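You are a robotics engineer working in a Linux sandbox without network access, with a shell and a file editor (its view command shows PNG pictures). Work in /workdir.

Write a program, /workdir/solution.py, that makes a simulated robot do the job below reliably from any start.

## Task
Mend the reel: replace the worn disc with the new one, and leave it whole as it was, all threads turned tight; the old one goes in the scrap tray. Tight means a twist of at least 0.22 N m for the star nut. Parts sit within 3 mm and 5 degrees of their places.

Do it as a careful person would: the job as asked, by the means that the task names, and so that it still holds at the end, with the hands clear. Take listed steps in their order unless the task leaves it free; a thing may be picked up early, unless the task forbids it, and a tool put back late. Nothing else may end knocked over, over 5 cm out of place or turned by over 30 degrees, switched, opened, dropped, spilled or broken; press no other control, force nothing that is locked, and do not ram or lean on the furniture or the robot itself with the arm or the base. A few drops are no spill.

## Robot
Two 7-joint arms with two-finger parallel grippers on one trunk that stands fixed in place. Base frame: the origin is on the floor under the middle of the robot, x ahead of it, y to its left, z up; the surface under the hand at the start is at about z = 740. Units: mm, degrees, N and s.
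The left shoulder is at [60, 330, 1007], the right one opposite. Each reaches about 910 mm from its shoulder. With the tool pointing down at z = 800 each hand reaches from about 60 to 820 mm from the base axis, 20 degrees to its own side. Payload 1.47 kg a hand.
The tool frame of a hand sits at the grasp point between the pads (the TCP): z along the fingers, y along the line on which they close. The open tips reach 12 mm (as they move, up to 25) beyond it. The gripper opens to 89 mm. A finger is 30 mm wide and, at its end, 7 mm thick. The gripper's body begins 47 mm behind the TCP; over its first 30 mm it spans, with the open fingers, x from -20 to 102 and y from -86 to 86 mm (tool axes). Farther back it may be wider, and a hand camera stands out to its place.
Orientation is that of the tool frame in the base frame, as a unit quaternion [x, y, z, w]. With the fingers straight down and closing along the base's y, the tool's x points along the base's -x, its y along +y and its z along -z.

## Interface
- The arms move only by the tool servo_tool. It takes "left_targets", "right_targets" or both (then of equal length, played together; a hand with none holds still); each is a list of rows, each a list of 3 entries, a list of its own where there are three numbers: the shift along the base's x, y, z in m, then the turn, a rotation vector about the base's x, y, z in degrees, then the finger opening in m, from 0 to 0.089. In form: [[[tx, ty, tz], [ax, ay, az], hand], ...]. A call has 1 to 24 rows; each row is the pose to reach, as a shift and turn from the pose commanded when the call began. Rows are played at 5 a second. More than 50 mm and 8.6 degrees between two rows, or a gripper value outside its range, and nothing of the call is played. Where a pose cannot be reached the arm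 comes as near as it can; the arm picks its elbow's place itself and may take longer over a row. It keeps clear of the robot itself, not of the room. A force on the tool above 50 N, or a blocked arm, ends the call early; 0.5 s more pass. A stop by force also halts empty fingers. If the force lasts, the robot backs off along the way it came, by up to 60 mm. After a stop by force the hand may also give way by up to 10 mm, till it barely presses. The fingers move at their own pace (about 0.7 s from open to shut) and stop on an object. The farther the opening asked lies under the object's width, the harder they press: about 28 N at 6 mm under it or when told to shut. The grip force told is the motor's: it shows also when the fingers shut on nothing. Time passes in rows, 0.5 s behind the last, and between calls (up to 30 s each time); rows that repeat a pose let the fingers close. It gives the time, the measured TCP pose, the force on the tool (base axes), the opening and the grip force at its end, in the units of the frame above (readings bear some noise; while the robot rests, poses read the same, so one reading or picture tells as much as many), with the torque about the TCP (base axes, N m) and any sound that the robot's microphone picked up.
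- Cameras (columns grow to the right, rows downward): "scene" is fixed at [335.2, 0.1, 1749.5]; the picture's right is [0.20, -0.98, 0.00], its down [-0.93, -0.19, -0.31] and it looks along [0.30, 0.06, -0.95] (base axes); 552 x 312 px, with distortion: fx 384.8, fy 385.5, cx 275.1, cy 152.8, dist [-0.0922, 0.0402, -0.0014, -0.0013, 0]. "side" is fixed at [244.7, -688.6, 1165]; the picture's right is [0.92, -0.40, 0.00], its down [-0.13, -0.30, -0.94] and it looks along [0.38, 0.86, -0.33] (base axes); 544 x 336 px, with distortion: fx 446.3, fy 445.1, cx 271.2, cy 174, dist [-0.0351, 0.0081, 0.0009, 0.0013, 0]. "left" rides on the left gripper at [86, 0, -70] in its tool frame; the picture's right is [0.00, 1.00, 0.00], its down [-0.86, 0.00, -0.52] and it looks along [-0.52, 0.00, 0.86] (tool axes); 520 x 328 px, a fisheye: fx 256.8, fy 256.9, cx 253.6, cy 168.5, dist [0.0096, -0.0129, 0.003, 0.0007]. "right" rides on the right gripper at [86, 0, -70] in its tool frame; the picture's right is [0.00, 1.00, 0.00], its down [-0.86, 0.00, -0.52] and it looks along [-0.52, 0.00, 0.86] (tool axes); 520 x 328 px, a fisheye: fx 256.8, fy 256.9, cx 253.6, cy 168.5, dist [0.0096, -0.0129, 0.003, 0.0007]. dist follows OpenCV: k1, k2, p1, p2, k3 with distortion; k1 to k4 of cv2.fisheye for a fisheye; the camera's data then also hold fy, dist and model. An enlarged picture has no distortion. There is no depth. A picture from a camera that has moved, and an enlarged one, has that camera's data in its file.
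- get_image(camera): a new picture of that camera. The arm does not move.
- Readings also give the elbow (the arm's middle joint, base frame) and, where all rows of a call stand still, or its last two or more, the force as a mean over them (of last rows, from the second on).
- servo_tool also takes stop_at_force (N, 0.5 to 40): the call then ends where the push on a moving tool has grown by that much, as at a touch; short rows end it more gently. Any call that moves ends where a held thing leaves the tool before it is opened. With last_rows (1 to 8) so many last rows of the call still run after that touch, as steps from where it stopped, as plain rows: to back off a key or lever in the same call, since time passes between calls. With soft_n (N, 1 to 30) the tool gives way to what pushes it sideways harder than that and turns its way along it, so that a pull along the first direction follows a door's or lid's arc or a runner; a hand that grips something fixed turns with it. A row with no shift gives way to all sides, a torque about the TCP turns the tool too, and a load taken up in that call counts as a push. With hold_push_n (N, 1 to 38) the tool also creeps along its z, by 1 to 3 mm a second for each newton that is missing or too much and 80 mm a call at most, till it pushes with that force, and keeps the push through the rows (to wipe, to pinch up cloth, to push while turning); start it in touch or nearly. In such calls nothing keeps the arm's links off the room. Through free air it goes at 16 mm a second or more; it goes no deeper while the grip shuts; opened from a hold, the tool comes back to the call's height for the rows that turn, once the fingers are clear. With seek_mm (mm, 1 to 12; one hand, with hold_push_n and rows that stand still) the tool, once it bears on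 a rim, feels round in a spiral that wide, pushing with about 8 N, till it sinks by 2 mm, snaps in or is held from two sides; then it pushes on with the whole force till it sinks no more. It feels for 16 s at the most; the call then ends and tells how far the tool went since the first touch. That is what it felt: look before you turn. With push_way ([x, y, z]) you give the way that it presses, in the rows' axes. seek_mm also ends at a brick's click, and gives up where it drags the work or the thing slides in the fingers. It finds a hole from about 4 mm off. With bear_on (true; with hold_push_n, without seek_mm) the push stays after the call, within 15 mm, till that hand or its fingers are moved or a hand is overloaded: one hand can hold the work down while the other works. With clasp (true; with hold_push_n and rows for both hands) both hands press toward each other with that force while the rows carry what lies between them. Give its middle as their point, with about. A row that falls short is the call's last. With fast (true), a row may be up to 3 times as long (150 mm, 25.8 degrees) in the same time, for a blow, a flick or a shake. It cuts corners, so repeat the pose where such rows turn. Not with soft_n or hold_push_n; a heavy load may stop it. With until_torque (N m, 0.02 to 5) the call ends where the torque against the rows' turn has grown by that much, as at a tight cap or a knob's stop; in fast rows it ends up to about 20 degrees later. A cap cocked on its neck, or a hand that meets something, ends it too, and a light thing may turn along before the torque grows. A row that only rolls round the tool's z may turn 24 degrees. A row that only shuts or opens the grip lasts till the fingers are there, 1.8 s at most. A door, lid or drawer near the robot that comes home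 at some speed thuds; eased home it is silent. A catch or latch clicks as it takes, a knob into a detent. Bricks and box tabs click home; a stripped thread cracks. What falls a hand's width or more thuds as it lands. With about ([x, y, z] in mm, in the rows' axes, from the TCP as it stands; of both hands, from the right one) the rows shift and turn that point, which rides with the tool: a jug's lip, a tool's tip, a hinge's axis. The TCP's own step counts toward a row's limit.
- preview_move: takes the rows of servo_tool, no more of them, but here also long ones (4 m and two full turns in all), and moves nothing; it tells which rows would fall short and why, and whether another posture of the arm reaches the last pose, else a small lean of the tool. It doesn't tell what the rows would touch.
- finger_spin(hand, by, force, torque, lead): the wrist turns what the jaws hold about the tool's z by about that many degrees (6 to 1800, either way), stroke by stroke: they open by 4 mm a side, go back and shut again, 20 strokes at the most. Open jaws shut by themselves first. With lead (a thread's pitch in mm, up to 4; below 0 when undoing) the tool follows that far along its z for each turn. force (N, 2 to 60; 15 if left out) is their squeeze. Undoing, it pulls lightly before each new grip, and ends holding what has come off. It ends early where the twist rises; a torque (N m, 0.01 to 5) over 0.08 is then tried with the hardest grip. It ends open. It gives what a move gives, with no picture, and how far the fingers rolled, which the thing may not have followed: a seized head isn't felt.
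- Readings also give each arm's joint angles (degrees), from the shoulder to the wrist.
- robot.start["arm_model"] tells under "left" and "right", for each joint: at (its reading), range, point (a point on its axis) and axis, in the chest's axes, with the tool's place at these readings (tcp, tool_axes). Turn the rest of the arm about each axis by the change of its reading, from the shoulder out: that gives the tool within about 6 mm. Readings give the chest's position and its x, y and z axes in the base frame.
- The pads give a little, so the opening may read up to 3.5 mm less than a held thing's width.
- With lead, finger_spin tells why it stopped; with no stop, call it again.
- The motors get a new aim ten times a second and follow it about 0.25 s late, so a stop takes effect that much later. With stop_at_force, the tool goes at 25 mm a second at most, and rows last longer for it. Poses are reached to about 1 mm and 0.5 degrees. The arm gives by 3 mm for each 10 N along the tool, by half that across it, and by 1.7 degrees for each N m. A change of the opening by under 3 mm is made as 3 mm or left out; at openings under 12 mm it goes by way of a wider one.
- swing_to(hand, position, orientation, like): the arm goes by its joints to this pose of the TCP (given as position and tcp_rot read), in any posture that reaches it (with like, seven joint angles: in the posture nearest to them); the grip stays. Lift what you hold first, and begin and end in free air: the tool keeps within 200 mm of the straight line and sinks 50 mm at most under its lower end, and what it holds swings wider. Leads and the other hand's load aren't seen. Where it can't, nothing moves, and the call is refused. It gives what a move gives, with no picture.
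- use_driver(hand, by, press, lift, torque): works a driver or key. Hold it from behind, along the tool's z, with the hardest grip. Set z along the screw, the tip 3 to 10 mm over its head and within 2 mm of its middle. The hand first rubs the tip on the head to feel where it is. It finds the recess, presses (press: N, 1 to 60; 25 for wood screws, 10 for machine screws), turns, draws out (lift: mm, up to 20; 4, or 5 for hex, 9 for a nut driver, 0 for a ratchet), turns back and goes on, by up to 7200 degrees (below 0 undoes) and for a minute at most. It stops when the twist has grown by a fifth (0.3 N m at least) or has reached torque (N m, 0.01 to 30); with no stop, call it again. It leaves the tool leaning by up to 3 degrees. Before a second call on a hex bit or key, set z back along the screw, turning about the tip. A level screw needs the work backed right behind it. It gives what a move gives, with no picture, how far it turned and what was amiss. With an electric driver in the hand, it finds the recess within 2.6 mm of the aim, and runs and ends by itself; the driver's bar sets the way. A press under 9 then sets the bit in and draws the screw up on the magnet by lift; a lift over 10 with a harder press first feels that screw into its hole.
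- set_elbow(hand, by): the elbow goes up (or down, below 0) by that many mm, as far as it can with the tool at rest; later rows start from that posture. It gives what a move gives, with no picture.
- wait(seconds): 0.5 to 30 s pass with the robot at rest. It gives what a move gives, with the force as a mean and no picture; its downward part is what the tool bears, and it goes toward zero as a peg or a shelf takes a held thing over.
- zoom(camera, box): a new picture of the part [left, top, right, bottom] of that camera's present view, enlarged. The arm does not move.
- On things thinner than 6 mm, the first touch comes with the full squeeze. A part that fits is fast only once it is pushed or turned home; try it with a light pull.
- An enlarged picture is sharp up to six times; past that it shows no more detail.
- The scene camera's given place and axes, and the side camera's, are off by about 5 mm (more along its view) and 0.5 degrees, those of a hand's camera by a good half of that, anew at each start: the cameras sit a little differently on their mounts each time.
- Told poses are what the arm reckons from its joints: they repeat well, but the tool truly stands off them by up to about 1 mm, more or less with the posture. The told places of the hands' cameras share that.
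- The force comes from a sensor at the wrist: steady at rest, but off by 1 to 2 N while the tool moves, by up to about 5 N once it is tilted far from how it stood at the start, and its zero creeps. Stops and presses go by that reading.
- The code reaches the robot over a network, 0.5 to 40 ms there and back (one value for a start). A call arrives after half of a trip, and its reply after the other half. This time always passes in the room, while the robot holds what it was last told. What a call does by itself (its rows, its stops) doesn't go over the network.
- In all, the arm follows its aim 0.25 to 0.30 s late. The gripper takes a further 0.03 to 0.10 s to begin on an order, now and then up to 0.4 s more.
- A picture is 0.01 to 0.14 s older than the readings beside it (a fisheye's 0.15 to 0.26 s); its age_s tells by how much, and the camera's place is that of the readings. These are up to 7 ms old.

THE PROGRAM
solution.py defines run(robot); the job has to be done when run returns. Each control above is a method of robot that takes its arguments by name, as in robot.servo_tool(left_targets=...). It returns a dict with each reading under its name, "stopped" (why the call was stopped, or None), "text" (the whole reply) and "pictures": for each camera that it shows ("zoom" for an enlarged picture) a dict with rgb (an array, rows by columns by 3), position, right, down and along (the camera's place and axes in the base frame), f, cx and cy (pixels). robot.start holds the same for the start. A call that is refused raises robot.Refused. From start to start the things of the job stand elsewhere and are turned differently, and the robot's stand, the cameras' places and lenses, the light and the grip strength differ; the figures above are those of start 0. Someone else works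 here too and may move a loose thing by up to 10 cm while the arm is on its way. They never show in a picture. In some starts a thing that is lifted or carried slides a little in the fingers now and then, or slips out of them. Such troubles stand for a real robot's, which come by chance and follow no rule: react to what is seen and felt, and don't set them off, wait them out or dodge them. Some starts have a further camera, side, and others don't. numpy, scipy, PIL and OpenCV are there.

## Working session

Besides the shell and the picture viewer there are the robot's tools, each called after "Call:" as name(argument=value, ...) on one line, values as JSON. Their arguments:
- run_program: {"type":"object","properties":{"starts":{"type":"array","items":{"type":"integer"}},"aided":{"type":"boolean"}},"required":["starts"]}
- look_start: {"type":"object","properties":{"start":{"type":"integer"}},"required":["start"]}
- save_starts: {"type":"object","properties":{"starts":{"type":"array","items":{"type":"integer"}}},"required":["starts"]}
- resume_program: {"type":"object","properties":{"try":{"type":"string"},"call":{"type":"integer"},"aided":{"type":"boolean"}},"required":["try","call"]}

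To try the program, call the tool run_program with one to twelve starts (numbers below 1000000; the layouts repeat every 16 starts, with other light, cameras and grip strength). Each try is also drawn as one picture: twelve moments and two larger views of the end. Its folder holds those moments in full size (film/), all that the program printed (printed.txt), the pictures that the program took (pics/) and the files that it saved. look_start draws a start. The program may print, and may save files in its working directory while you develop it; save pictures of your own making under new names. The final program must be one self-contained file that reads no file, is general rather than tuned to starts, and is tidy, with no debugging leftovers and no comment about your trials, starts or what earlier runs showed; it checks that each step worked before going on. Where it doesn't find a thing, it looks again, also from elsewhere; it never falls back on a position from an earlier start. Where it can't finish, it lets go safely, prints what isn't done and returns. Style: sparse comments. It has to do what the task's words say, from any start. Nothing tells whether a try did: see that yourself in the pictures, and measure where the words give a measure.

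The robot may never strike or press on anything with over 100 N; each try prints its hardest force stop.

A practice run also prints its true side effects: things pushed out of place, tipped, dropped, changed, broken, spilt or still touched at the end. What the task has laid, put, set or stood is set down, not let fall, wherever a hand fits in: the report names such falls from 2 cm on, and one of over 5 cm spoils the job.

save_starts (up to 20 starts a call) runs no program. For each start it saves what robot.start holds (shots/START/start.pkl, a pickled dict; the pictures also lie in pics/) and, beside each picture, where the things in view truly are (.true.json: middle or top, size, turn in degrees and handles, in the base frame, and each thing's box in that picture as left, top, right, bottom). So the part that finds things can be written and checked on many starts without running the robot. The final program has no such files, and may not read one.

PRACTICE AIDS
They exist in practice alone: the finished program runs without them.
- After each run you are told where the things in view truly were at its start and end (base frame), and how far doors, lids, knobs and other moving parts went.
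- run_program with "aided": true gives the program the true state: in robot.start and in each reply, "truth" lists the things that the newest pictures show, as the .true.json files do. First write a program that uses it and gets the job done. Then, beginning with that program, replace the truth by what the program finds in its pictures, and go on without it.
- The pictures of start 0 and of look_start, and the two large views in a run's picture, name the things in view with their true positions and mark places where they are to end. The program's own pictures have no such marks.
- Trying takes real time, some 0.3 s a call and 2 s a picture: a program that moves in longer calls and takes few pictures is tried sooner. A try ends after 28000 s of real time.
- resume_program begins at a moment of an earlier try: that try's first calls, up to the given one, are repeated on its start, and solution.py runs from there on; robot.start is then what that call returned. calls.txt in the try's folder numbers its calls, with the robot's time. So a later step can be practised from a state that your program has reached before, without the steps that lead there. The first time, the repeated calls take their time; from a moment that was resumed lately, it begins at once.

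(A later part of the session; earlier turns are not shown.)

```bash
cd /workdir; cat src/d_arm.py
```

```text
# ---------------------------------------------------------------- the arms

class Missed(Exception):
    """A step went wrong and may be tried again."""


class Hopeless(Exception):
    """Trying again would not help."""


class Slipped(Missed):
    def __init__(self, part, place):
        super().__init__(f"the {part.name} slipped out of the fingers")
        self.part, self.place = part, place


def attitude(yaw, tilt=0.0):
    """The tool pointing down, turned by `yaw` and tipped about its closing line, the camera up."""
    return Rotation.from_euler("ZY", [yaw, tilt + 180], degrees=True)


def tip_reach(opening):
    """The fingertips swing on an arc: how far they stand beyond the TCP."""
    return np.sqrt(55 ** 2 - (opening / 2 - 9) ** 2) - 30


def hand_outline(opening):
    """Points on the fingers, body and camera, in the tool frame."""
    points = [(x, side * (opening / 2 + thick), tip_reach(opening) - up)
              for x in np.linspace(-15, 15, 11) for side in (-1, 1)
              for up, thick in ((0, 0), (0, 3.5), (0, 7), (10, 10), (20, 13), (35, 24), (50, 36))]
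    points += [(x, y, -PALM) for x in (-20, 20) for y in np.linspace(-1, 1, 9) * (opening / 2 + 42)]
    points += [(x, y, z) for x in (45, 65, 85, 102) for y in (-25, 0, 25) for z in (-PALM, -90)]
    points += [(55 * np.cos(a), 55 * np.sin(a), z) for a in np.arange(8) * np.pi / 4 for z in (-100, -200)]
    return np.array(points)


def finger_corners(opening):
    return np.array([[(x, side * (opening / 2 + thick), tip_reach(opening) - up) for x in (-17, 17)
                      for up, thick in ((-2, -2), (-2, 10), (50, -2), (50, 42))] for side in (-1, 1)])


class Arm:
    """One arm. Its pose is x, y, z, yaw, tilt; `aim` and `turn` follow what the motors were told."""

    def __init__(self, robot, side):
        self.robot, self.side, self.reply = robot, side, robot.start
        self.sign = 1 if side == "left" else -1
        self.shoulder = (np.array(self.reply["chest position"])
                         + np.array(self.reply["arm_model"][side]["point"][0]) @ np.array(self.reply["chest axes"]))
        self.lens = self.reply["pictures"][side]
        inverse = self.rotation.inv()
        self.mount = {key: inverse.apply(self.lens[key]) for key in ("right", "down", "along")}
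        self.mount_place = inverse.apply(self.lens["position"] - self.position)
        self.lens_error, self.calibrated = np.zeros(3), False
        self.pose = self.measured(self.wrist + 160 * self.sign)
        self.aim, self.turn = self.position, self.rotation
        self.opening = min(self.width, 89.0)
        self.part = None            # what it holds,
        self.span = 0.0             # how wide that is between the pads,
        self.grasp = np.zeros(3)    # its origin
        self.part_turn = np.eye(3)  # and its axes in the tool frame,
        self.first_sight = None     # and how the camera saw it when it was gripped

    def reading(self, name):
        return np.array(self.reply[f"{self.side}_{name}"], float)

    @property
    def position(self):
        return self.reading("position")

    @property
    def rotation(self):
        return Rotation.from_quat(self.reading("tcp_rot"))

    @property
    def width(self):
        return float(self.reading("width"))

    @property
    def joints(self):
        return self.reading("joint angles")

    @property
    def wrist(self):
        """The last joint's angle, growing with yaw."""
        return self.sign * self.joints[6]

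    @property
    def level(self):
        """The tilt at which the held part is level."""
        return self.part.level(self.part_turn[:, 2])

    def held_turn(self, yaw, tilt):
        return attitude(yaw, tilt).as_matrix() @ self.part_turn

    def hang(self, yaw, tilt):
        """From the TCP to the spot under the held part's middle that is level with its lowest point."""
        points = np.vstack([self.part.middle, self.part.edges[:, :3]]) @ self.part_turn.T + self.grasp
        points = attitude(yaw, tilt).apply(np.vstack([points, hand_outline(self.span)]))
        return np.array([*points[0, :2], points[:, 2].min()])

    def measured(self, near_yaw):
        _, closing, along = self.rotation.as_matrix().T
        yaw = near_yaw + wrap(heading(closing) - 90 - near_yaw)
        return np.array([*self.position, yaw, -np.degrees(np.arcsin(along @ turned(yaw)[:, 0]))])

    def take_stock(self, yaw):
        self.pose, self.aim, self.turn = self.measured(yaw), self.position, self.rotation

    def reaches(self, place, yaw=0.0, tilt=0.0):
        along = attitude(yaw, tilt).apply(UP)
        line = place - 247 * along - self.shoulder
        axial = line @ along
        return np.hypot(axial, np.linalg.norm(np.cross(line, along), axis=-1) - 76) < 641

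    def within_reach(self, place, yaw, tilt):
        place = np.array(place, float)
        while not self.reaches(place, yaw, tilt):
            place[:2] += 0.005 * (self.shoulder - place)[:2]
        return place

    def move(self, place=None, z=None, yaw=None, tilt=None, opening=None, step=45, roll=8, rest=0, **options):
        """Go straight to a pose; False if a stop that was asked for came on the way."""
        goal = self.pose.copy()
        for index, value in ((slice(3), place), (2, z), (3, yaw), (4, tilt)):
            if value is not None:
                goal[index] = value
        if opening is not None:
            self.opening = opening
        for _ in range(2):
            change = goal - self.pose
            count = max(1, np.linalg.norm(change[:3]) / step, abs(change[3]) / roll + abs(change[4]) / 8)
            poses = np.vstack([np.linspace(self.pose, goal, int(np.ceil(count)) + 1)[1:]] + [goal] * rest)
            for batch in np.array_split(poses, np.ceil(len(poses) / 24)):
                if place is None and z is None:     # rows of pure roll or grip carry no correction
                    self.aim, self.turn = self.pose[:3].copy(), attitude(*self.pose[3:])
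                if not self.play(batch, options):
                    break
            else:
                return True
            if self.reply["stopped"]:
                return False
            self.raise_elbow()
        raise Missed(f"the {self.side} arm does not reach")

    def play(self, poses, options):
        """One call of the servo; False if it was stopped or fell short."""
        rows = [[((pose[:3] - self.aim) / 1000).tolist(),
                 (attitude(*pose[3:]) * self.turn.inv()).as_rotvec(degrees=True).tolist(),
                 float(self.opening) / 1000] for pose in poses]
        wrist = self.wrist
        self.reply = self.robot.servo_tool(**{f"{self.side}_targets": rows}, **options)
        stopped, goal = self.reply["stopped"], poses[-1]
        measured = self.measured(self.pose[3] + self.wrist - wrist)
        short = not stopped and "hold_push_n" not in options and abs(measured - goal).max() > 6
        if stopped and "as much as" not in stopped: log(f"    stop {self.position} F {self.reading('ft_force')} {stopped.split(':', 1)[-1][:60]}")  #DBG
        if short or "out of reach" in self.reply["text"]: log(f"    short {measured - goal} {self.reading('joint angles')} {[l[-90:] for l in self.reply['text'].splitlines() if 'reach' in l]}")  #DBG
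        if short or "hold_push_n" in options:
            self.take_stock(measured[3])
        else:
            self.pose = np.where(abs(goal - self.pose) > 0.01, measured, goal) if stopped else goal.copy()
            self.aim, self.turn = self.pose[:3].copy(), attitude(*self.pose[3:])
            if not stopped and np.linalg.norm(self.reading("ft_force")) < 3:
                self.aim += 0.25 * (self.position - self.aim)
                self.turn = Rotation.from_rotvec(0.25 * (self.rotation * self.turn.inv()).as_rotvec()) * self.turn
        if self.part and self.width < self.span - 6:
            part, self.part = self.part, None
            log(f"    LOST {part.name} {self.position} w {self.width}")  #DBG
            raise Slipped(part, self.position)
        if stopped and not options:
            raise Missed(f"the {self.side} arm was {stopped}")
        return not (stopped or short)

    def swing(self, place, yaw):
        """Go by the joints into the posture that reaches far: upper arm forward, elbow up."""
        log(f"    swing {self.side} {self.joints} {self.position}")  #DBG
        self.reply = self.robot.swing_to(hand=self.side, position=[float(v) for v in place],
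                                         orientation=attitude(yaw).as_quat().tolist(),
                                         like=[0, 30, 15, 95, 5, 65, float(self.sign * yaw - 160)])
        log(f"       -> {self.joints} {self.position}")  #DBG
        self.take_stock(yaw)

    def raise_elbow(self):
        log(f"    elbow {self.reading('elbow')} {self.joints} {self.position}")  #DBG
        self.reply = self.robot.set_elbow(hand=self.side, by=120)
        log(f"       -> {self.reading('elbow')} {self.joints} {self.position}")  #DBG
        self.take_stock(self.pose[3])

    def lower(self, z, step=4, force=4, way=-UP):
        """Feel the way down to `z`; how far above it the tool came to rest."""
        self.move(self.pose[:3] + way * (z - self.pose[2]) / way[2], step=step, stop_at_force=force)
        return self.position[2] - z

    def grip(self, part, span):
        self.move(opening=max(span - 12, 0))
        if part is not NUT or abs(self.width - 33) > 1: log(f"  grip {part.name} {self.position} w {self.width} f {self.reading('finger_force')} F {self.reading('ft_force')}")  #DBG
        slack = 5 if part is NUT else 1.5
        if not -slack - 2 < self.width - span < slack:
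            self.move(opening=min(89, max(span, self.width) + SPREAD))
            raise Missed(f"the fingers did not close on the {part.name}")
        self.span = self.width

    def hold(self, part, place, turn):
        inverse = attitude(*self.pose[3:]).inv().as_matrix()
        self.part, self.grasp, self.part_turn = part, inverse @ (place - self.pose[:3]), inverse @ turn

    def release(self):
        self.part = None
        self.move(opening=self.span + SPREAD)

    def sight_held(self):
        """The held part's offset (tool x and z), tilt and yaw as they appear, and how sure that is."""
        expected = self.position + self.rotation.apply(self.grasp)
        view = self.close_up(expected + self.part.height * UP, self.part.extent + 15)
        yaw = heading(self.held_turn(*self.pose[3:])[:, 0])
        place, tilt, seen_yaw, score = fit_held(view, self.part, expected, yaw, self.rotation.apply([0, 1, 0]))
        x, _, z = self.rotation.inv().apply(place - expected)
        log(f"  held {self.part.name} {expected} x {x:.1f} z {z:.1f} tilt {tilt:.1f} yaw {seen_yaw - yaw:.1f} score {score:.2f} {truth(self.part)}")  #DBG
        return np.array([x, z, tilt, seen_yaw - yaw]), score

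    def view(self, picture=None):
        view = View(picture or self.robot.get_image(camera=self.side)["pictures"][self.side], self.rotation.apply(self.lens_error))
        for corners in finger_corners(self.width):
            view.hide(self.position + self.rotation.apply(corners + self.lens_error))
        return view

    def close_up(self, point, half):
        """An enlarged view of `half` mm around a point."""
        camera = {key: self.rotation.apply(axis) for key, axis in self.mount.items()}
        view = View({**self.lens, **camera, "position": self.position + self.rotation.apply(self.mount_place)})
        size = np.array(self.lens["rgb"].shape[1::-1])
        middle = np.clip(view.project(point), 10, size - 10)
        half = max(20, half * view.scale(point))
        box = [int(v) for v in (*np.maximum(middle - half, 0), *np.minimum(middle + half, size))]
        picture = self.robot.zoom(camera=self.side, box=box)["pictures"]["zoom"]
        return View(picture, self.rotation.apply(self.lens_error))
```

```bash
cd /workdir; sed -n 1,400p src/e_job.py
```

```text
# ---------------------------------------------------------------- the job

@dataclass
class Sighting:
    place: np.ndarray
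    turn: np.ndarray
    mounted: bool = False

    @property
    def yaw(self):
        return heading(self.turn[:, 0])

    @property
    def upright(self):
        return self.turn[2, 2] > 0.999

    def points(self, part):
        return self.place + part.edges[:, :3] @ self.turn.T


@dataclass
class Grasp:
    cost: float
    arm: Arm
    yaw: float
    tilt: float
    tcp: np.ndarray
    span: float
    plain: bool = False     # straight down on the middle of an upright part

    @property
    def way(self):
        return attitude(self.yaw, self.tilt).apply(UP)


class Job:
    def __init__(self, robot):
        self.robot = robot
        self.arms = [Arm(robot, "left"), Arm(robot, "right")]
        self.main = self.arms[0]
        self.bench = BENCH
        self.axis = self.tray = self.tray_yaw = self.crank_yaw = self.card_gap = None
        self.last = {}          # where each part was last seen or left
        self.fallen = set()     # parts that have not been set down since they slipped
        self.tried = []         # places and yaws of moves to the bench that came to nothing
        self.bare = self.paper = np.zeros(Chart.XY.shape[:2], bool)

    def steps(self):
        yield "find the reel", self.survey
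        for part in (NUT, COLLAR, CRANK, SPOOL):
            yield f"take off the {part.name}", partial(self.strip, part)
        yield "put the worn disc in the scrap tray", self.scrap
        for part in (NEW_DISC, SPOOL, CRANK, COLLAR):
            yield f"put on the {part.name}", partial(self.mount, part)
        yield "screw on the star nut and tighten it", self.fasten

    def persist(self, step):
        """Repeat a step until it finds itself done."""
        for _ in range(TRIES):
            try:
                self.free_hands()
                if step():
                    return True
            except Hopeless as trouble:
                print(f"Giving up: {trouble}")
                break
            except (Missed, self.robot.Refused) as trouble:
                print(f"Trying again: {trouble}")
                if isinstance(trouble, Slipped):
                    self.fallen.add(trouble.part)
                    self.last[trouble.part] = Sighting(trouble.place, UNKNOWN)
        return False

    def free_hands(self):
        for arm in self.arms:
            if arm.part:
                self.park(arm)
            elif arm.pose[2] < self.bench + TRAVEL - 1:
                arm.move(opening=min(89, max(arm.opening, arm.width + SPREAD * (arm.opening < arm.width - 3))))
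                self.rise(arm)

    # ------------------------------------------------------------ getting about

    def nearest(self, spot):
        return min(self.arms, key=lambda arm: apart(arm.shoulder, spot))

    def looker(self, spot):
        return self.main if self.main.reaches([*spot[:2], self.bench + TRAVEL]) else self.nearest(spot)

    def seat(self, part):
        return np.array([*self.axis, self.bench + part.seat])

    def seated(self, part):
        return Sighting(self.seat(part), turned(self.crank_yaw), mounted=True)

    def clear_height(self, arm, tilt):
        """The TCP's height over the bench at which hand and load pass over the reel."""
        return SPINDLE_TOP + 6 - arm.hang(0, tilt)[2] if arm.part else TRAVEL

    def rise(self, arm):
        z = self.bench + self.clear_height(arm, arm.pose[4])
        if arm.pose[2] < z - 1:
            if abs(arm.pose[4]) > 2 and arm.pose[2] < self.bench + RUN_IN and apart(arm.pose, self.axis) > 25:
                arm.move(arm.pose[:3] - RUN_IN * arm.rotation.apply(UP), step=15)
            arm.move(arm.within_reach([*arm.pose[:2], z], *arm.pose[3:]), step=15 if arm.part else 25)

    def withdraw(self, arm):
        rest = np.array([440, 480 * arm.sign, self.bench + 260])
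        if np.linalg.norm(arm.pose[:3] - rest) > 1:
            self.rise(arm)
            arm.move(rest, yaw=90 * arm.sign, tilt=0)

    def hover(self, arm, spot, yaw=None, tilt=0.0, height=None, opening=None):
        """Bring one hand over a spot, as near as it reaches, with the other out of the way."""
        for other in self.arms:
            if other is not arm:
                self.withdraw(other)
        self.rise(arm)
        yaw = 90 * arm.sign if yaw is None else yaw
        height = height or max(self.clear_height(arm, step) for step in np.linspace(arm.pose[4], tilt, 5))
        place = arm.within_reach([*spot[:2], self.bench + height], yaw, tilt)
        if not arm.part and arm.joints[1] < 0 and apart(place, arm.shoulder) > 470:
            arm.move(z=max(arm.pose[2], self.bench + 230))
            arm.swing(arm.within_reach([*place[:2], self.bench + 230], yaw, 0), yaw)
        if abs(arm.pose - [*place, yaw, tilt]).max() > 0.3 or opening not in (None, arm.opening):
            arm.move(place, yaw=yaw, tilt=tilt, opening=opening, rest=1)
            log(f"      hover {arm.side} {arm.pose} j {arm.joints}")  #DBG

    def approach(self, grasp, opening=None):
        start = grasp.tcp - RUN_IN * grasp.way
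        self.hover(grasp.arm, start, grasp.yaw, grasp.tilt, opening=opening)
        grasp.arm.move(start, step=25)

    def yaws(self, arm, yaw, period):
        """Hand yaws that are `yaw` and some periods, the handiest first."""
        first = 55 + (arm.sign * yaw - 55) % period
        return sorted(arm.sign * np.arange(first, 305, period), key=lambda option: abs(abs(option) - 90))

    def grip_yaws(self, arm, part, yaw):
        return self.yaws(arm, yaw, min(part.period, 180)) if part.period else self.yaws(arm, 0, 10)

    def reel_yaw(self):
        return self.yaws(self.main, self.crank_yaw, 180)[0]

    # ------------------------------------------------------------ room

    def blocks(self):
        """Middle of the underside, turn and size of the reel's fixed pieces and of the tray."""
        turn = turned(self.crank_yaw + 90)
        blocks = {name: ([*self.axis, self.bench] + turn @ middle, turn, size) for name, (middle, size) in REEL_BOXES.items()}
        if self.tray is not None:
            blocks["tray"] = np.array([*self.tray, self.bench]), turned(self.tray_yaw), TRAY_SIZE
        return blocks

    def solids(self, points):
        """For each thing of known shape: how far these points lie outside its outline, and its height."""
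        for name, (middle, turn, size) in self.blocks().items():
            x, y, _ = ((points - middle) @ turn).T
            outside = outside_box(x, y, size[0] / 2, size[1] / 2)
            if name == "tray":
                yield outside, TRAY_FLOOR
                outside = abs(outside + 2.5) - 2.5
            yield outside, middle[2] + size[2] - self.bench
        radius = np.linalg.norm(points[..., :2] - self.axis, axis=-1)
        yield from ((radius - 40, 24), (radius - 12, 36))
        for part, found in self.last.items():
            if found.mounted:
                yield radius - part.width / 2, part.seat + part.height

    def support(self, place):
        return self.bench + max([0] + [top for outside, top in self.solids(place) if outside < 0])

    def room(self, view, wanted):
        """A function giving how far points appear from all else than the solids and the wanted part."""
        chart = Chart(view, self.bench)
        known = np.any([chart.cover_box(*block) for block in self.blocks().values()], axis=0)
        for part, found in self.last.items():
            if part is wanted or found.mounted:
                points = found.points(part)
                known |= chart.cover(np.vstack([points, points * [1, 1, 0] + self.bench * UP]))
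        room = Chart.signed_distance(Chart.grown(~chart.bare & ~known, -3, 5))
        return lambda points: Chart.at(room, chart.behind(points))

    def risk(self, points, room):
        """What it costs to put the hand's points here: inf at tall things, by degrees at low ones."""
        height = points[:, 2] - self.bench
        if (Chart.at(self.card_gap, points) + 0.25 * height).min() < 2 or height.min() < 0.5:
            return np.inf
        risk = 0.0
        for outside, top in self.solids(points):
            depth = np.minimum(3 - outside, top + 1 - height).max()
            if depth > 0:
                risk += 10 + 12 * depth if depth < 4 else np.inf
        gaps, height = room(points[height < 44]), height[height < 44]
        return risk + 2.5 * np.clip(8 - gaps[height < 27].min(initial=8), 0, 20) + np.clip(6 - gaps.min(initial=6), 0, 12)

    def plan(self, options, room):
        """The safest and plainest of these grasps, if there is any."""
        for grasp in options:
            grasp.cost += abs(grasp.tilt) + abs(abs(grasp.yaw) - 90) / 30
            grasp.cost += sum(max(0, 40 - 2 * abs(wrap(grasp.yaw - yaw, 180)))
                              for spot, yaw in self.tried if apart(spot, grasp.tcp) < 20)
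        best, least = None, np.inf
        for grasp in sorted(options, key=lambda grasp: grasp.cost):
            if grasp.cost < least and all(grasp.arm.reaches(grasp.tcp - back * grasp.way, grasp.yaw, grasp.tilt)
                                          for back in (0, RUN_IN)):
                outline = np.vstack([hand_outline(grasp.span), hand_outline(grasp.span + SPREAD)])
                cost = grasp.cost + self.risk(grasp.tcp + attitude(grasp.yaw, grasp.tilt).apply(outline), room)
                if cost < least:
                    best, least = grasp, cost
        if best and least > 1: log(f"  plan cost {least:.1f} ({best.cost:.1f}) {best.arm.side} yaw {best.yaw:.0f} tilt {best.tilt:.0f} span {best.span} tcp {best.tcp}")  #DBG
        return best

    def upright_grasps(self, part, found, favourite):
        for arm, tilt, shift in itertools.product(self.arms, TILTS, (0, -9, 9)):
            plain = tilt == shift == 0
            for yaw in self.grip_yaws(arm, part, found.yaw) if shift * tilt == 0 else []:
                tcp = found.place - attitude(yaw, tilt).apply(grasp_of(part, tilt) + [shift, 0, 0])
                yield Grasp(15 * (arm is not favourite or not plain) + abs(shift), arm, yaw, tilt, tcp, part.width, plain)

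    def any_grasps(self, part, found, favourite):
        """Grasps of a part that lies anyhow; best are those from which tilting the hand rights it."""
        along, across, bore = found.turn.T
        if part is CRANK:
            handles = [(part.middle, across, part.width)] + [(KNOB + 6 * UP, along, 18)] * bool(bore[2] > -0.8)
        elif part is NUT:
            handles = [(part.middle, found.turn @ turned(yaw)[0], 33 if yaw % 60 else 37)
                       for yaw in range(0, 180, 30 if bore[2] > -0.5 else 60)]
        else:
            handles = [(part.middle, unit(np.cross(UP, bore)), part.width)]
        for point, closing, span in [*handles, (part.middle, bore, part.height)]:
            slope = np.degrees(np.arcsin(min(abs(closing[2]), 1)))
            for arm in self.arms if slope < 35 else []:
                for yaw, tilt in itertools.product(self.yaws(arm, heading(closing) - 90, 180), TILTS):
                    rotation = attitude(yaw, tilt)
                    level = part.level(rotation.inv().apply(bore))
                    left = 90 if closing is bore else abs(level - np.clip(level, *TILT_RANGE))
                    cost = slope + 2 * np.clip(left - 25, 0, 35) + 4 * max(left - 98, 0) + 15 * (arm is not favourite)
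                    for shift, depth in itertools.product((0,) if span == 18 else (0, -10, 10), (5, 2.5)):
                        tcp = found.place + found.turn @ point - rotation.apply([shift, 0, tip_reach(span) - depth])
                        yield Grasp(cost + abs(shift) / 2 + 10 - 2 * depth, arm, yaw, tilt, tcp, span)

    def free_spot(self, holder, yaw, tilt):
        """An open place on the bench for the held part, with nothing on the way to it from the reel."""
        part, room = holder.part, Chart.signed_distance(~self.bare)
        arms = self.arms if part in (NEW_DISC, WORN_DISC) or holder is not self.main else [holder]
        reach, in_way = Chart.distance(self.axis), 0
        for other, found in self.last.items():
            if other is not part and not found.mounted:
                room = np.minimum(room, Chart.distance(found.place) - other.extent)
                way = Chart.distance(found.place) + apart(found.place, self.axis) - reach
                in_way += np.clip(other.extent + part.extent - way, 0, 60)
        if self.tray is not None:
            room = np.minimum(room, Chart.distance(self.tray) - 80)
        room = np.minimum(np.minimum(room - part.extent, self.card_gap - 80), reach - 105)
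        for arm in arms:
            room[abs(Chart.distance(arm.shoulder) - 500) > 160] = -1
        room[~holder.reaches(Chart.points(self.bench - 25) - holder.hang(yaw, tilt), yaw, tilt)] = -1
        cost = (reach + 0.3 * np.max([Chart.distance(arm.shoulder) for arm in arms], axis=0)
                + 30 * np.maximum(40 - room, 0) + 2 * in_way)
        cell = np.unravel_index(np.argmin(np.where(room > 15, cost, np.inf)), cost.shape)
        if room[cell] <= 15:
            raise Missed(f"no room on the bench for the {part.name}")
        return np.array([*Chart.XY[cell], self.bench])

    # ------------------------------------------------------------ looking

    def outlooks(self):
        """Wide views from one place after another."""
        for spot in OUTLOOKS:
            arm = self.nearest(spot)
            self.hover(arm, spot, 60 * arm.sign, height=270)
            yield arm, arm.view()

    def survey(self):
        first = [arm.view(arm.lens) for arm in self.arms]
        for views in itertools.chain([first], ([view] for _, view in self.outlooks())):
            reels = []
            for view in views:
                chart = Chart(view, self.bench + 5)
                self.bare, self.paper = self.bare | chart.bare, self.paper | chart.masks["paper"]
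                reels += Chart(view, self.bench + 68).reels()
                self.see_tray(view)
            card = Chart.grown(Chart.share(self.paper & ~self.bare, 10) > 0.6, 30, -30) & ~self.bare
            self.card_gap = Chart.signed_distance(Chart.grown(card, -25, 25))
            for spot, _ in sorted(reels, key=lambda reel: -reel[1])[:2]:
                if Chart.at(self.card_gap, spot) > 20 and self.measure_reel(spot):
                    discs = [disc for view in views for disc in self.candidates(NEW_DISC, view)]
                    if discs:
                        self.last[NEW_DISC] = Sighting(max(discs, key=lambda disc: disc[1])[0] - NEW_DISC.middle, np.eye(3))
                        log(f"  new disc {self.last[NEW_DISC].place}")  #DBG
                    return True
        raise Hopeless("the reel is not in sight")

    def see_tray(self, view):
        trays = Chart(view, self.bench + 16).trays()
        if trays:
            self.tray, self.tray_yaw = trays[0]
        return bool(trays)

    def calibrate(self, arm, part, place, height):
        """Look at a part from two opposite sides: the mean is its place, the rest the camera's error."""
        seen = []
        arm.lens_error = np.zeros(3)
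        for yaw in (270, 90):
            self.hover(arm, place, yaw * arm.sign, height=height)
            view = arm.close_up(place + part.height * UP, part.extent + 18)
            found, part_yaw, score = fit_level(view, part, place, 9, depth=10)
            log(f"  calibrate {found} yaw {part_yaw:.1f} score {score:.2f}")  #DBG
            if score < SURE:
                raise Missed(f"lost sight of the {part.name}")
            seen.append((found + part.height * UP, view.origin))
        top = (seen[0][0][2] + seen[1][0][2]) / 2
        faces = [origin + (face - origin) * (top - origin[2]) / (face - origin)[2] for face, origin in seen]
        if apart(*faces) > 16:
            raise Missed(f"the {part.name} has moved")
        place = np.array([*np.mean(faces, axis=0)[:2], place[2]])
        arm.lens_error = arm.rotation.inv().apply(place + part.height * UP - faces[1])
        arm.calibrated = True
        log(f"  lens error {arm.side} {arm.lens_error} place {place}")  #DBG
        return place

    def measure_reel(self, spot):
        arm = self.main = self.nearest(spot)
        place = np.array([*spot, self.bench + NUT.seat])
        self.hover(arm, spot, height=230, opening=60)
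        found, _, score = fit_level(arm.close_up(place, 65), NUT, place, 33, depth=10)
        log(f"  reel {spot} -> {found} score {score:.2f}")  #DBG
        if score < SURE:
            return False
        self.axis = self.calibrate(arm, NUT, np.append(found[:2], place[2]), 190)[:2]
        error = self.nut_top() - (self.bench + NUT.seat + NUT.height)
        if abs(error) > 12:
            raise Missed("the top of the reel is not where it was seen")
        self.bench += error
        arm.lens_error += arm.rotation.inv().apply(error * UP)
        self.hover(arm, self.axis, height=190, opening=60)
        _, self.crank_yaw, score = fit_on_axis(arm.close_up(self.seat(CRANK), 85), CRANK, self.seat(CRANK), 0)
        log(f"  bench {self.bench:.2f} crank {self.crank_yaw:.1f} score {score:.2f} tray {self.tray}")  #DBG
        for part in (NUT, COLLAR, CRANK, SPOOL, WORN_DISC):
            self.last[part] = self.seated(part)
        return True

    def nut_top(self):
        """Height of the nut's top, by touch."""
        arm, tips = self.main, tip_reach(0)
        top = self.bench + NUT.seat + NUT.height
        self.hover(arm, self.axis, opening=0)
        if arm.lower(top + tips + 4) > 2:
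            arm.move(z=arm.pose[2] + 3)
        arm.lower(top + tips - 14, step=1, force=3)
        top = arm.position[2] - tips - 0.5
        self.rise(arm)
        return top

    def see_mounted(self, part, yaw):
        self.hover(self.main, self.axis, yaw, opening=part.width + SPREAD)
        seat = self.seat(part)
        rise = SPINDLE_TOP - part.seat
        view = self.main.close_up(seat + (rise / 2 + part.height) * UP, part.extent + 12 + rise / 4)
        height, yaw, score = fit_on_axis(view, part, seat, rise)
        log(f"  mounted? {part.name} +{height:.1f} yaw {yaw:.1f} score {score:.2f} {truth(part)}")  #DBG
        return Sighting(seat + height * UP, turned(yaw), True) if score > SURE - 0.09 else None

    def see_level(self, arm, part, near, span=15):
        """The part, if it stands upright about where it is expected."""
        view = arm.close_up(near.place, part.extent + span + 12)
        place, yaw, score = fit_level(view, part, near.place, span, near.yaw, min(30, part.period))
        log(f"  level? {part.name} {near.place} -> {place} yaw {yaw:.1f} score {score:.2f} {truth(part)}")  #DBG
        return Sighting(place, turned(yaw)) if score > SURE else None

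    def candidates(self, part, view):
        """Where a wide view may show a part's mark, with a score: its colour, on the bench, near where it last was."""
        chart = Chart(view, self.bench + min(part.mark[2], 12))
        bonus = 0.3 * Chart.share(self.bare, 10) - Chart.distance(view.origin) / (view.origin[2] - chart.z) / 6
        if part in self.last:
            bonus -= Chart.distance(self.last[part].place) / 1000
        for other, found in self.last.items():
            if other is not part:
                bonus -= 0.4 * chart.cover(found.points(other))
        bonus -= (chart.cover_box(*self.blocks()["rod"]) | ~Chart.grown(chart.seen, -6)
                  | ~Chart.grown(self.bare, 100, -110) | (self.card_gap < 0))
        return [(np.append(spot, chart.z), score) for spot, score in chart.spots(part, bonus)]

    def see_all_round(self, part, place, turn):
        """Look at a part from three sides, to tell how it lies."""
        arm, views = self.looker(place), []
        middle = place + turn @ part.edges[:, :3].mean(0)
        for yaw in sorted((60, 180, 300), reverse=abs(arm.pose[3]) > 180):
            self.hover(arm, middle, arm.sign * yaw)
            views.append(arm.close_up(middle, part.extent + 25))
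        _, score, place, turn = fit_all_round(views, part, place + turn @ part.mark, self.bench)
        log(f"  all round {part.name} {place} bore {100 * turn[:, 2]} yaw {heading(turn[:, 0]):.0f} score {score:.2f} {truth(part)}")  #DBG
        if score < SURE - 0.05:
            return None
        if turn[2, 2] < 0 and not part.period:
            place, turn = part.flipped(place, turn)
        mounted = apart(place + turn @ part.middle, self.axis) < 7 and turn[2, 2] > 0.9
        if mounted or turn[2, 2] > 0.99:
            place, turn = place + turn @ part.middle - part.middle, turned(heading(turn[:, 0]))
```

```bash
cd /workdir; sed -n 400,770p src/e_job.py; cat src/z_debug.py
```

```text
            place, turn = place + turn @ part.middle - part.middle, turned(heading(turn[:, 0]))
            if abs(place[2] - self.support(place)) < 3.5:
                place[2] = self.support(place)
        return Sighting(place, turn, mounted)

    def see_anyhow(self, arm, part, marks, span=11):
        """The part, however it lies, if its mark appears near one of these points."""
        outlook = arm.pose.copy()
        for mark in marks:
            self.hover(arm, outlook, outlook[3], height=outlook[2] - self.bench)
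            view = arm.close_up(mark, 1.4 * part.extent + span + 10)
            _, score, place, turn = view.search(part, mark, span, self.bench)[0]
            log(f"  anyhow? {part.name} {mark} -> {place} bore {100 * turn[:, 2]} score {score:.2f} {truth(part)}")  #DBG
            if score < (SURE - 0.12 if part is CRANK else SURE):
                continue
            found = None
            if not part.period and abs(turn[2, 2]) > 0.99 and apart(place, self.axis) > 100:
                place = view.at_height(place + turn @ part.middle, self.support(place) + part.middle[2]) - part.middle
                self.hover(self.looker(place), place)
                found = self.see_level(self.looker(place), part, Sighting(place, np.eye(3)))
            found = found or self.see_all_round(part, place, turn)
            if found:
                return found
        return None

    def see_around(self, arm, part, view=None):
        return self.see_anyhow(arm, part, [mark for mark, _ in self.candidates(part, view or arm.view())])

    def sightings(self, part):
        near = self.last.get(part)
        if near and apart(near.place, self.axis) > 25:
            arm = self.looker(near.place)
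            self.hover(arm, near.place, opening=part.width + SPREAD)
            if near.upright:
                yield self.see_level(arm, part, near)
            yield self.see_around(arm, part)
        for yaw in self.yaws(self.main, self.crank_yaw, 180):
            yield self.see_mounted(part, yaw)
            yield self.see_around(self.main, part)
        if near and part in self.fallen:
            for yaw in (180, 60, 300):
                arm = self.looker(near.place)
                self.hover(arm, near.place, arm.sign * yaw, height=260)
                yield self.see_around(arm, part)
                if not part.period:     # on the reel's base, colour may not give it away
                    self.hover(self.main, self.axis, self.main.sign * yaw)
                    yield self.see_anyhow(self.main, part, [np.append(self.axis, self.bench + 28)], 50)
        for arm, view in self.outlooks():
            yield self.see_around(arm, part, view)

    def locate(self, part):
        found = next(filter(None, itertools.chain(self.sightings(part), self.sightings(part))), None)
        if found is None:
            self.robot.get_image(camera="scene"); log(f"GIVE UP {part.name} {truth(part)}")  #DBG
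            raise Hopeless(f"the {part.name} is not in sight")
        self.last[part] = found
        return found

    # ------------------------------------------------------------ handling

    def pick(self, part, found, favourite):
        """Lift a loose part, upright in the favoured hand if that can be."""
        looker = self.looker(found.place)
        if apart(looker.pose, found.place) > 80:
            self.hover(looker, found.place)
        room = self.room(looker.view(), part)
        grasp = self.plan(list((self.upright_grasps if found.upright else self.any_grasps)(part, found, favourite)), room)
        if grasp is None or sum(apart(spot, grasp.tcp) < 25 for spot, _ in self.tried) > 2:
            self.drag(part, found, room)
            raise Missed(f"no hand could get at the {part.name} where it lay")
        arm = grasp.arm
        self.tried.append((grasp.tcp, grasp.yaw))
        if found.upright and not arm.calibrated:
            self.calibrate(arm, part, found.place, TRAVEL)
        self.approach(grasp, grasp.span + SPREAD)
        if found.upright:
            again = self.see_level(arm, part, found, 9)
            if again is None or apart(again.place, found.place) > 6:
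                raise Missed(f"the {part.name} has been moved")
            if grasp.plain:
                arm.move([*again.place[:2], arm.pose[2] - 10], yaw=grasp.yaw + wrap(again.yaw - found.yaw, 60), rest=1)
                found = again
        if arm.lower(grasp.tcp[2], way=grasp.way) > 2.5:
            raise Missed(f"the fingers met something beside the {part.name}")
        arm.grip(part, grasp.span)
        self.tried.clear()
        arm.hold(part, found.place, found.turn)
        arm.first_sight = arm.sight_held()[0] if grasp.plain and arm is self.main else None
        self.rise(arm)
        return arm

    def drag(self, part, found, room):
        """Draw a part a little way towards open room, the shut fingertips bearing on its top."""
        points, middle = found.points(part), found.place + found.turn @ part.middle
        top = points[points[:, 2] > points[:, 2].max() - 2][::6]
        options = [Grasp(apart(point, middle), arm, yaw, tilt, point - attitude(yaw, tilt).apply(tip_reach(0) * UP) + 4 * UP, 0)
                   for arm in self.arms for yaw in self.yaws(arm, 0, 30) for tilt in (0, -18, 18) for point in [*top, top.mean(0)]]
        self.tried.clear()
        press = self.plan(options, room)
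        if press is None:
            raise Hopeless(f"the {part.name} lies out of reach")

        def clearance(way):
            path = middle + np.outer([7, 14, 21], way)
            gaps = [outside for outside, height in self.solids(path) if self.bench + height > points[:, 2].min() + 3]
            return np.min([*gaps, Chart.at(self.card_gap, path) - 40], axis=0).sum()
        way = max(turned(np.arange(0, 360, 15))[:, :, 0], key=clearance)
        self.approach(press, 0)
        press.arm.lower(press.tcp[2] + 4, way=press.way)
        press.arm.lower(press.tcp[2] - 12, step=1.5, force=3)
        press.arm.move(press.arm.pose[:3] + 22 * way, step=2, hold_push_n=3, push_way=[0, 0, -1])
        log(f"  drag {part.name} at {press.tcp} way {way} -> {press.arm.position}")  #DBG
        self.last[part] = Sighting(middle + 22 * way, UNKNOWN)

    def set_down(self, arm, place, yaw, tilt):
        part, tcp = arm.part, place - arm.hang(yaw, tilt)
        grasp = Grasp(0, arm, yaw, tilt, tcp + 12 * UP, arm.span)
        self.approach(grasp)
        if arm.lower(grasp.tcp[2], step=5, way=grasp.way) > 3:
            self.bare = self.bare & (Chart.distance(place) > 30)
            arm.grasp += arm.rotation.inv().apply((tcp[2] - arm.position[2]) * UP)
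            raise Missed(f"the {part.name} met something early, or hangs lower than it did")
        arm.lower(place[2], step=1.5, force=3)
        log(f"  set down {part.name} at {place} yaw {yaw:.0f} tilt {tilt:.0f} level {arm.level:.0f} gap {arm.position[2] - tcp[2]:.1f}")  #DBG
        self.last[part] = Sighting(place, arm.held_turn(yaw, tilt))
        self.fallen.discard(part)
        arm.release()
        self.rise(arm)

    def park(self, arm):
        """Set down what a hand holds, as nearly level as the hand can tilt."""
        tilt = 0 if abs(arm.part_turn[1, 2]) > 0.7 else np.clip(arm.level, *TILT_RANGE)
        yaw = arm.sign * 90 if tilt > 28 or arm.part is NUT else arm.pose[3]
        self.set_down(arm, self.free_spot(arm, yaw, tilt), yaw, tilt)

    def fetch(self, part, found):
        """Take a part upright in the main hand, or else move it to where that can be done."""
        arm = self.pick(part, found, self.main)
        if arm.first_sight is None:
            self.park(arm)
        return arm.part is not None

    def grip_mounted(self, part, found):
        """Take hold of a part on the spindle; a disc lies so deep that only a tilted hand gets round it."""
        arm = self.main
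        rise = found.place[2] - self.seat(part)[2]
        place = self.seat(part) + (rise if rise > 4 else 0) * UP
        yaw = self.grip_yaws(arm, part, found.yaw)[0] if part.period else self.reel_yaw()
        tilt = 26 if part in (NEW_DISC, WORN_DISC) else 0
        tcp = place - attitude(yaw, tilt).apply(grasp_of(part, tilt)) - (1.5 if tilt else 0) * UP
        self.hover(arm, tcp, yaw, tilt, opening=part.width + SPREAD)
        if arm.lower(tcp[2]) > 3:
            raise Missed(f"the fingers met something on the way to the {part.name}")
        arm.grip(part, part.width)
        return place

    def take_off(self, part, found):
        arm, place = self.main, self.grip_mounted(part, found)
        if part is NUT:
            place = self.unscrew(place)
        arm.hold(part, place, turned(arm.pose[3] if part is NUT else found.yaw))
        self.last[part] = Sighting(place, UNKNOWN)
        self.rise(arm)
        return arm

    def over_spindle(self, yaw):
        """Bring the held part's bore just over the spindle, and see that it still sits in the fingers as it did."""
        arm, part = self.main, self.main.part
        self.hover(arm, self.axis - arm.hang(yaw, 0)[:2], yaw)
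        sight, score = arm.sight_held()
        x, z, tilt, _ = sight - arm.first_sight
        if score < SURE - 0.1 or abs(tilt) > 8 or abs(x + z) > 4:
            raise Missed(f"the {part.name} has shifted in the fingers")

    def push_home(self, underside):
        """Slide the held part down the spindle, feeling for the bore wherever it catches."""
        arm = self.main
        hang = attitude(*arm.pose[3:]).apply(arm.grasp)[2]
        deepest = -np.inf if arm.pose[4] > 10 else self.bench + SPINDLE_TOP - PALM
        goal = max(underside - hang, deepest)
        for _ in range(3):
            arm.lower(goal - 2, force=5)
            if arm.position[2] < goal + 3.2:
                break
            before = arm.position  #DBG
            arm.move(rest=1, hold_push_n=5, seek_mm=4, push_way=[0, 0, -1])
            log(f"  seek {before} -> {arm.position}")  #DBG
        log(f"  home {arm.part.name} {arm.position} over goal {arm.position[2] - goal:.1f}")  #DBG
        if arm.position[2] + hang > max(self.bench + SPINDLE_TOP - 8, underside + 3.2):
            raise Missed(f"the {arm.part.name} does not go onto the spindle")
        self.last[arm.part] = self.seated(arm.part)
        self.fallen.discard(arm.part)

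    # ------------------------------------------------------------ the nut

    def regrip(self, way, underside):
        """Take the nut anew, with as much of the wrist's travel ahead as its lobes allow."""
        arm = self.main
        arm.move(opening=NUT.width + SPREAD)
        if arm.joints[1] > 25 and abs(arm.joints[2]) > 50:
            arm.raise_elbow()
        back = 60 * ((WRIST + way * arm.wrist) // 60)
        arm.move(yaw=arm.pose[3] - way * back, roll=23)
        arm.move([*self.axis, underside + NUT.hold + tip_reach(NUT.width)])
        arm.grip(NUT, NUT.width)

    def unscrew(self, place):
        """Turn the gripped nut until it lifts; where its underside then is."""
        arm, seat = self.main, self.seat(NUT)[2]
        underside = place[2]
        for _ in range(14):
            by = WRIST - arm.wrist
            arm.move(yaw=arm.pose[3] + by, roll=23)
            underside += PITCH * by / 360
            if underside > seat + NUT_TRAVEL:
                underside = seat + NUT_TRAVEL
                hang, start = arm.pose[2] - underside, arm.pose[2]
                if arm.move(z=start + 9, step=1.5, stop_at_force=6):
                    return np.array([*self.axis, arm.pose[2] - hang])
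                arm.move(z=start)
            self.regrip(1, underside)
        raise Missed("the star nut does not come off")

    def screw(self, underside):
        """Turn the gripped nut down until it bears the full twist."""
        arm, seat = self.main, self.seat(NUT)[2]
        for _ in range(16):
            if arm.wrist + WRIST < 70:
                self.regrip(-1, underside)
            rise, yaw = underside - seat, arm.pose[3]
            arm.move(z=arm.pose[2] - (1.5 if rise > NUT_TRAVEL - 1.5 else 0.4))
            free = arm.move(yaw=yaw - (arm.wrist + WRIST), roll=23 if rise > 1.5 else 13, until_torque=0.1)
            underside = max(seat, underside - PITCH * (yaw - arm.pose[3]) / 360)
            if not free: log(f"  screw rise {underside - seat:.1f} F {arm.reading('ft_force')} w {arm.width}")  #DBG
            if not free and self.tighten(underside):
                return
        raise Missed("the star nut does not draw tight")

    def tighten(self, underside):
        """Turn in small steps, reading the torque that each one takes; False if it does not build up."""
        arm = self.main
        if arm.wrist + WRIST < 70:
            self.regrip(-1, underside)
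        twists, width = [0.0, 0.0], arm.width
        for count in range(16):
            arm.move(yaw=arm.pose[3] - 4)
            twists.append(arm.reading("moment")[2])
            twist, yielding = np.mean(twists[-3:]), arm.width > width + 1
            if twist > (TIGHT + 0.05 if yielding else TWIST):
                log(f"  tight {(np.array(twists) * 100).astype(int)} w {width} {arm.width}")  #DBG
                return True
            if yielding or count > 5 and twist < 0.08:
                break
        log(f"  not tight {(np.array(twists) * 100).astype(int)} w {width} {arm.width}")  #DBG
        return False

    # ------------------------------------------------------------ the steps

    def strip(self, part):
        found = self.locate(part)
        if found.upright and found.place[2] < self.bench + 3:
            return True
        self.park(self.take_off(part, found) if found.mounted else self.pick(part, found, self.main))
        return False

    def scrap(self):
        if self.tray is None and not any(self.see_tray(view) for _, view in self.outlooks()):
            raise Hopeless("the scrap tray is not in sight")
        found = self.locate(WORN_DISC)
        if found.mounted:
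            arm = self.take_off(WORN_DISC, found)
        elif (found.upright and WORN_DISC not in self.fallen
              and Chart(self.looker(found.place).view(), self.bench + TRAY_FLOOR).in_tray(found.place)):
            return True
        else:
            arm = self.pick(WORN_DISC, found, self.nearest(self.tray))
        for _ in range(3):
            place = np.array([*self.tray, self.bench + TRAY_FLOOR + 1])
            options = [Grasp(abs(tilt - arm.level), arm, yaw, tilt, place - arm.hang(yaw, tilt) + UP, arm.span)
                       for yaw in self.yaws(arm, 0, 10) for tilt in arm.level + np.array([0, -6, 6, -12, 12])
                       if TILT_RANGE[0] < tilt < 42]
            grasp = self.plan(options, lambda points: np.full(len(points), np.inf))
            if grasp is None or abs(arm.part_turn[1, 2]) > 0.3:
                self.park(arm)
                return False
            self.hover(arm, grasp.tcp - RUN_IN * grasp.way, grasp.yaw, grasp.tilt)
            view = arm.view()
            if not (self.see_tray(view) or Chart(view, self.bench + TRAY_FLOOR).in_tray(place)):
                break
            log(f"  tray {self.tray} {truth('scrap tray')}")  #DBG
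            if apart(self.tray, place) < 10:
                self.tried.append((grasp.tcp, grasp.yaw))
                self.set_down(arm, place - UP, grasp.yaw, grasp.tilt)
                return False
        self.tray = None
        raise Missed("lost sight of the scrap tray")

    def mount(self, part):
        arm, seat = self.main, self.seat(part)
        found = self.locate(part)
        if found.mounted:
            askew = wrap(self.crank_yaw - found.yaw) if part is CRANK else 0
            if found.place[2] - seat[2] < 4 and abs(askew) < 2.5 and part not in self.fallen:
                return True
            arm.hold(part, self.grip_mounted(part, found), found.turn)
            if part in self.fallen:
                arm.move(z=arm.pose[2] + 8)
            arm.move(yaw=np.clip(arm.sign * (arm.pose[3] + askew), 40, 320) * arm.sign)
        elif self.fetch(part, found):
            yaw = self.reel_yaw()
            if part is CRANK:
                yaw = self.crank_yaw - heading(arm.held_turn(0, 0)[:, 0])
            self.over_spindle(arm.sign * (arm.sign * yaw % 360))
        else:
            return False
        self.push_home(seat[2])
        arm.release()
        self.rise(arm)
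        return False

    def fasten(self):
        arm, seat = self.main, self.seat(NUT)[2]
        found = self.locate(NUT)
        if found.mounted:
            underside = self.grip_mounted(NUT, found)[2]
        elif self.fetch(NUT, found):
            underside = seat + NUT_TRAVEL
            self.over_spindle(self.reel_yaw())
            self.push_home(underside)
            arm.part = None
        else:
            return False
        self.screw(underside)
        arm.release()
        proud = self.nut_top() - seat - NUT.height
        log(f"  proud {proud:.2f}")  #DBG
        if proud > 2:
            self.take_off(NUT, self.locate(NUT))
            raise Missed(f"the star nut jammed {proud:.0f} mm above its seat")
        return True


def grasp_of(part, tilt):
    """Where a part's origin is to lie in the tool frame; tilted fingers take it near their low corner."""
    slope = abs(np.sin(np.radians(tilt)))
    from_corner = min(15, 3.5 / max(slope, 0.01))
    contact = np.array([(from_corner - 15) * np.sign(tilt), 0, tip_reach(part.width)])
    return contact - attitude(0, tilt).inv().apply(UP) * (part.hold + from_corner * slope - 0.5 * (tilt != 0))


def run(robot):
    robot = Spy(robot)  #DBG
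    job = Job(robot)
    steps = list(job.steps())
    while steps and job.persist(steps[0][1]):
        log(f"DONE {steps[0][0]}")  #DBG
        steps.pop(0)

    def stand_clear():
        for arm in job.arms:
            job.withdraw(arm)
        return True
    job.persist(stand_clear)
    print("Not done: " + "; ".join(name for name, _ in steps) if steps else "The reel is mended.")

np.set_printoptions(precision=1, suppress=True, linewidth=200)
class Spy:
    last = {}; seen = []; shots = 0; calls = 0
    def __init__(self, robot): self._r = robot; Spy.last = robot.start
    def __getattr__(self, name):
        f = getattr(self._r, name)
        if name in ("start", "Refused"): return f
        def call(**kw):
            r = f(**kw); Spy.calls += 1
            if "clock" in r: Spy.last = r
            if name in ("zoom", "get_image"): Spy.seen = r.get("truth") or []; Spy.shots += 1
            for line in r["text"].splitlines():
                if "sound" in line.lower() or "thud" in line or "crack" in line or "click" in line: log("    SOUND " + line[:160])
            return r
        return call
def log(text):
    with open("log.txt", "a") as f: f.write(f"{Spy.last.get('clock', 0):6.1f} c{Spy.calls} p{Spy.shots} {text}\n")
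_print = print
def print(text): log(text); _print(text)
def truth(part):
    name = part if isinstance(part, str) else {"spool": "reel spool", "crank": "reel crank", "collar": "spring collar"}.get(part.name, part.name)
    for t in Spy.seen:
        if t["name"] == name and "centre" in t: return f"T{t['centre'][:2]} z{t['foot_top_z'][0]} y{t['yaw']} t{t['tilt']}".replace(".0", "")
    return ""
```

```bash
cd /workdir; cat dev/t11.py; cat dev/ed.py; cat dev/rec.sh; cat dev/dd.py; cat dev/u.py
```

```text
from dd import *
import os
def log(t): pass
class Fake: start=load('shots/0/start.pkl')
for f in sorted(glob.glob(f'runs/01[45]*/d_*_60.pkl')):
    ds=[load(f.replace('_60',f'_{y}')) for y in (60,180,300)]; d=ds[0]; t=d['truth']; p=PN[t['name']]
    if t['tilt'] in (0,180) and t['foot_top_z'][0]<745 and apart(t['centre'],d['axis'])>110 and not (p is NUT and t['tilt']): continue
    cache='/tmp/fit_'+f.replace('/','_')
    if not os.path.exists(cache):
        vs=[View(x['zoom'],x['shift']) for x in ds]; c=np.array(t['centre'],float)
        pickle.dump(fit_all_round(vs,p,c+([0,0,0] if p is not CRANK else turned(t['yaw'])@[46,0,0]),d['bench']),open(cache,'wb'))
    _,s,pl,R=load(cache)
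    j=fake(d); j.arms=[Arm(Fake,'left'),Arm(Fake,'right')]; j.main=j.arms[0]; j.last={}
    order=[NUT,COLLAR,CRANK,SPOOL,WORN_DISC]
    for q in order[order.index(p)+1:]: j.last[q]=Sighting(j.seat(q),np.eye(3),True)
    if R[2,2]<0 and not p.period: pl,R=p.flipped(pl,R)
    if R[2,2]>0.99:
        R=turned(heading(R[:,0]))
        if abs(pl[2]-j.support(pl))<3.5: pl[2]=j.support(pl)
    found=j.last[p]=Sighting(pl,R); t0=time.time()
    out=[]
    for x in ds[:2]:
        room=j.room(View(x['wide'],x['shift']),p)
        g=j.plan(list((j.upright_grasps if found.upright else j.any_grasps)(p,found,j.main)),room)
        if g:
            rot=attitude(g.yaw,g.tilt); risk=j.risk(g.tcp+rot.apply(np.vstack([hand_outline(g.span),hand_outline(g.span+SPREAD)])),room)
            out.append(f'{g.arm.side[0]} yaw {g.yaw:4.0f} tilt {g.tilt:3.0f} span {g.span} cost {g.cost:3.0f} risk {risk:3.0f} lvl {p.level(rot.inv().apply(R[:,2])):4.0f}')
        else: out.append('NONE')
    print(f'{f[7:22]:15s} t{t["tilt"]:3d} {pl-[*j.axis,j.bench]}'.ljust(48),' | '.join(out),f'{time.time()-t0:.1f}s',flush=True)
def sub(p,a,b):
    p='/workdir/src/'+p+'.py'; s=open(p).read(); assert s.count(a)==1,(a,s.count(a)); open(p,'w').write(s.replace(a,b))
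def between(p,a,b,new):
    p='/workdir/src/'+p+'.py'; s=open(p).read(); assert s.count(a)==1,(a,s.count(a)); i=s.index(a); j=s.index(b,i); open(p,'w').write(s[:i]+new+s[j:])
#!/bin/bash
# recoveries: from each LOST to the next DONE
for d in "$@"; do echo "== $d"; awk '/LOST/{on=1} /DONE/{if(on)print; on=0} on' $d/log.txt | grep -v "hover\|swing\|   ->\|  stop \|SOUND\|slipped out\|calibrate\|lens error\|  home \|  seek\|screw rise\|tight\|proud\|  tray " | sed -E 's/ c[0-9]+ p[0-9]+//; s/ +/ /g; s/\[ /[/g' | cut -c1-150; done
from u import *
import time
exec(''.join(open(f'/workdir/src/{f}.py').read() for f in ('a_head','b_parts','c_view','d_arm','e_job')))
np.set_printoptions(precision=2, suppress=True, linewidth=200)
PN={'star nut':NUT,'spring collar':COLLAR,'reel crank':CRANK,'reel spool':SPOOL,'worn disc':WORN_DISC,'new disc':NEW_DISC}
def tile(ims,cols,size,out='v.png'):
    w,h=(size,size) if np.isscalar(size) else size
    M=np.zeros((h*((len(ims)+cols-1)//cols),w*cols,3),np.uint8)
    for k,i in enumerate(ims): M[(k//cols)*h:(k//cols+1)*h,(k%cols)*w:(k%cols+1)*w]=cv2.resize(i,(w,h),interpolation=cv2.INTER_AREA)
    Image.fromarray(M).save(out)
def draw(view,part,place,R,txt=''):
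    im=view.picture['rgb'].copy()
    px,w=view.trace(part.edges,place[None],R[None])
    for (u,v),k in zip(px[0],w[0]):
        if k.any(): cv2.circle(im,(int(round(u)),int(round(v))),2,(255,0,255),-1)
    cv2.putText(im,txt,(5,25),0,0.9,(255,255,255),2); return im
def fake(d):
    j=Job.__new__(Job); j.bench=d['bench']; j.axis=d['axis']; j.tray=None; j.crank_yaw=-90; j.last={}; j.fallen=set(); j.tried=[]
    j.bare=np.unpackbits(d['bare'])[:Chart.XY[...,0].size].reshape(Chart.XY.shape[:2])>0
    j.card_gap=np.where(Chart.XY[...,0]>d['axis'][0]+150,-5.,100.)
    for t in d['all']:
        if t['name'] in PN and 'centre' in t:
            p=PN[t['name']]; c=np.array(t['centre'],float); R=turned(t['yaw'])
            j.last[p]=Sighting(c-R@([14,0,15] if p is CRANK else p.middle),R)
    return j
def fingers_of(v,op=89):
    r,dn,al=v.axes; R=np.stack([-0.857*dn-0.515*al,r,-0.515*dn+0.857*al],1); tcp=v.origin-R@[86,0,-70]
    return tcp+finger_corners(op)@R.T
def log(t): pass
def truth(p): return ''
import sys,pickle,numpy as np,cv2,json,glob
sys.path.insert(0,'/workdir/dev')
from base2 import project
from PIL import Image
def load(f): return pickle.load(open(f,'rb'))
def loadpng(f):
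    d=json.load(open(f[:-4]+'.json')); d={k:(np.array(v) if isinstance(v,list) else v) for k,v in d.items()}
    d['rgb']=np.array(Image.open(f).convert('RGB')); return d
def plane(pic,o,ex,ey,nx,ny,res):
    u,v=np.meshgrid((np.arange(nx)-nx//2)*res,(np.arange(ny)-ny//2)*res)
    P=np.array(o,float)+u[...,None]*np.array(ex)+v[...,None]*np.array(ey)
    uv=project(pic,P.reshape(-1,3)).reshape(ny,nx,2).astype(np.float32)
    return cv2.remap(pic['rgb'],uv[...,0],uv[...,1],cv2.INTER_CUBIC)
def grid(im,res,step):
    im=im.copy(); ny,nx=im.shape[:2]
    for k in range(-40,41):
        x=int(nx//2+k*step/res); y=int(ny//2+k*step/res)
        if 0<=x<nx: im[::3,x]=(255,0,255) if k else (0,255,255)
        if 0<=y<ny: im[y,::3]=(255,0,255) if k else (0,255,255)
    return im
```

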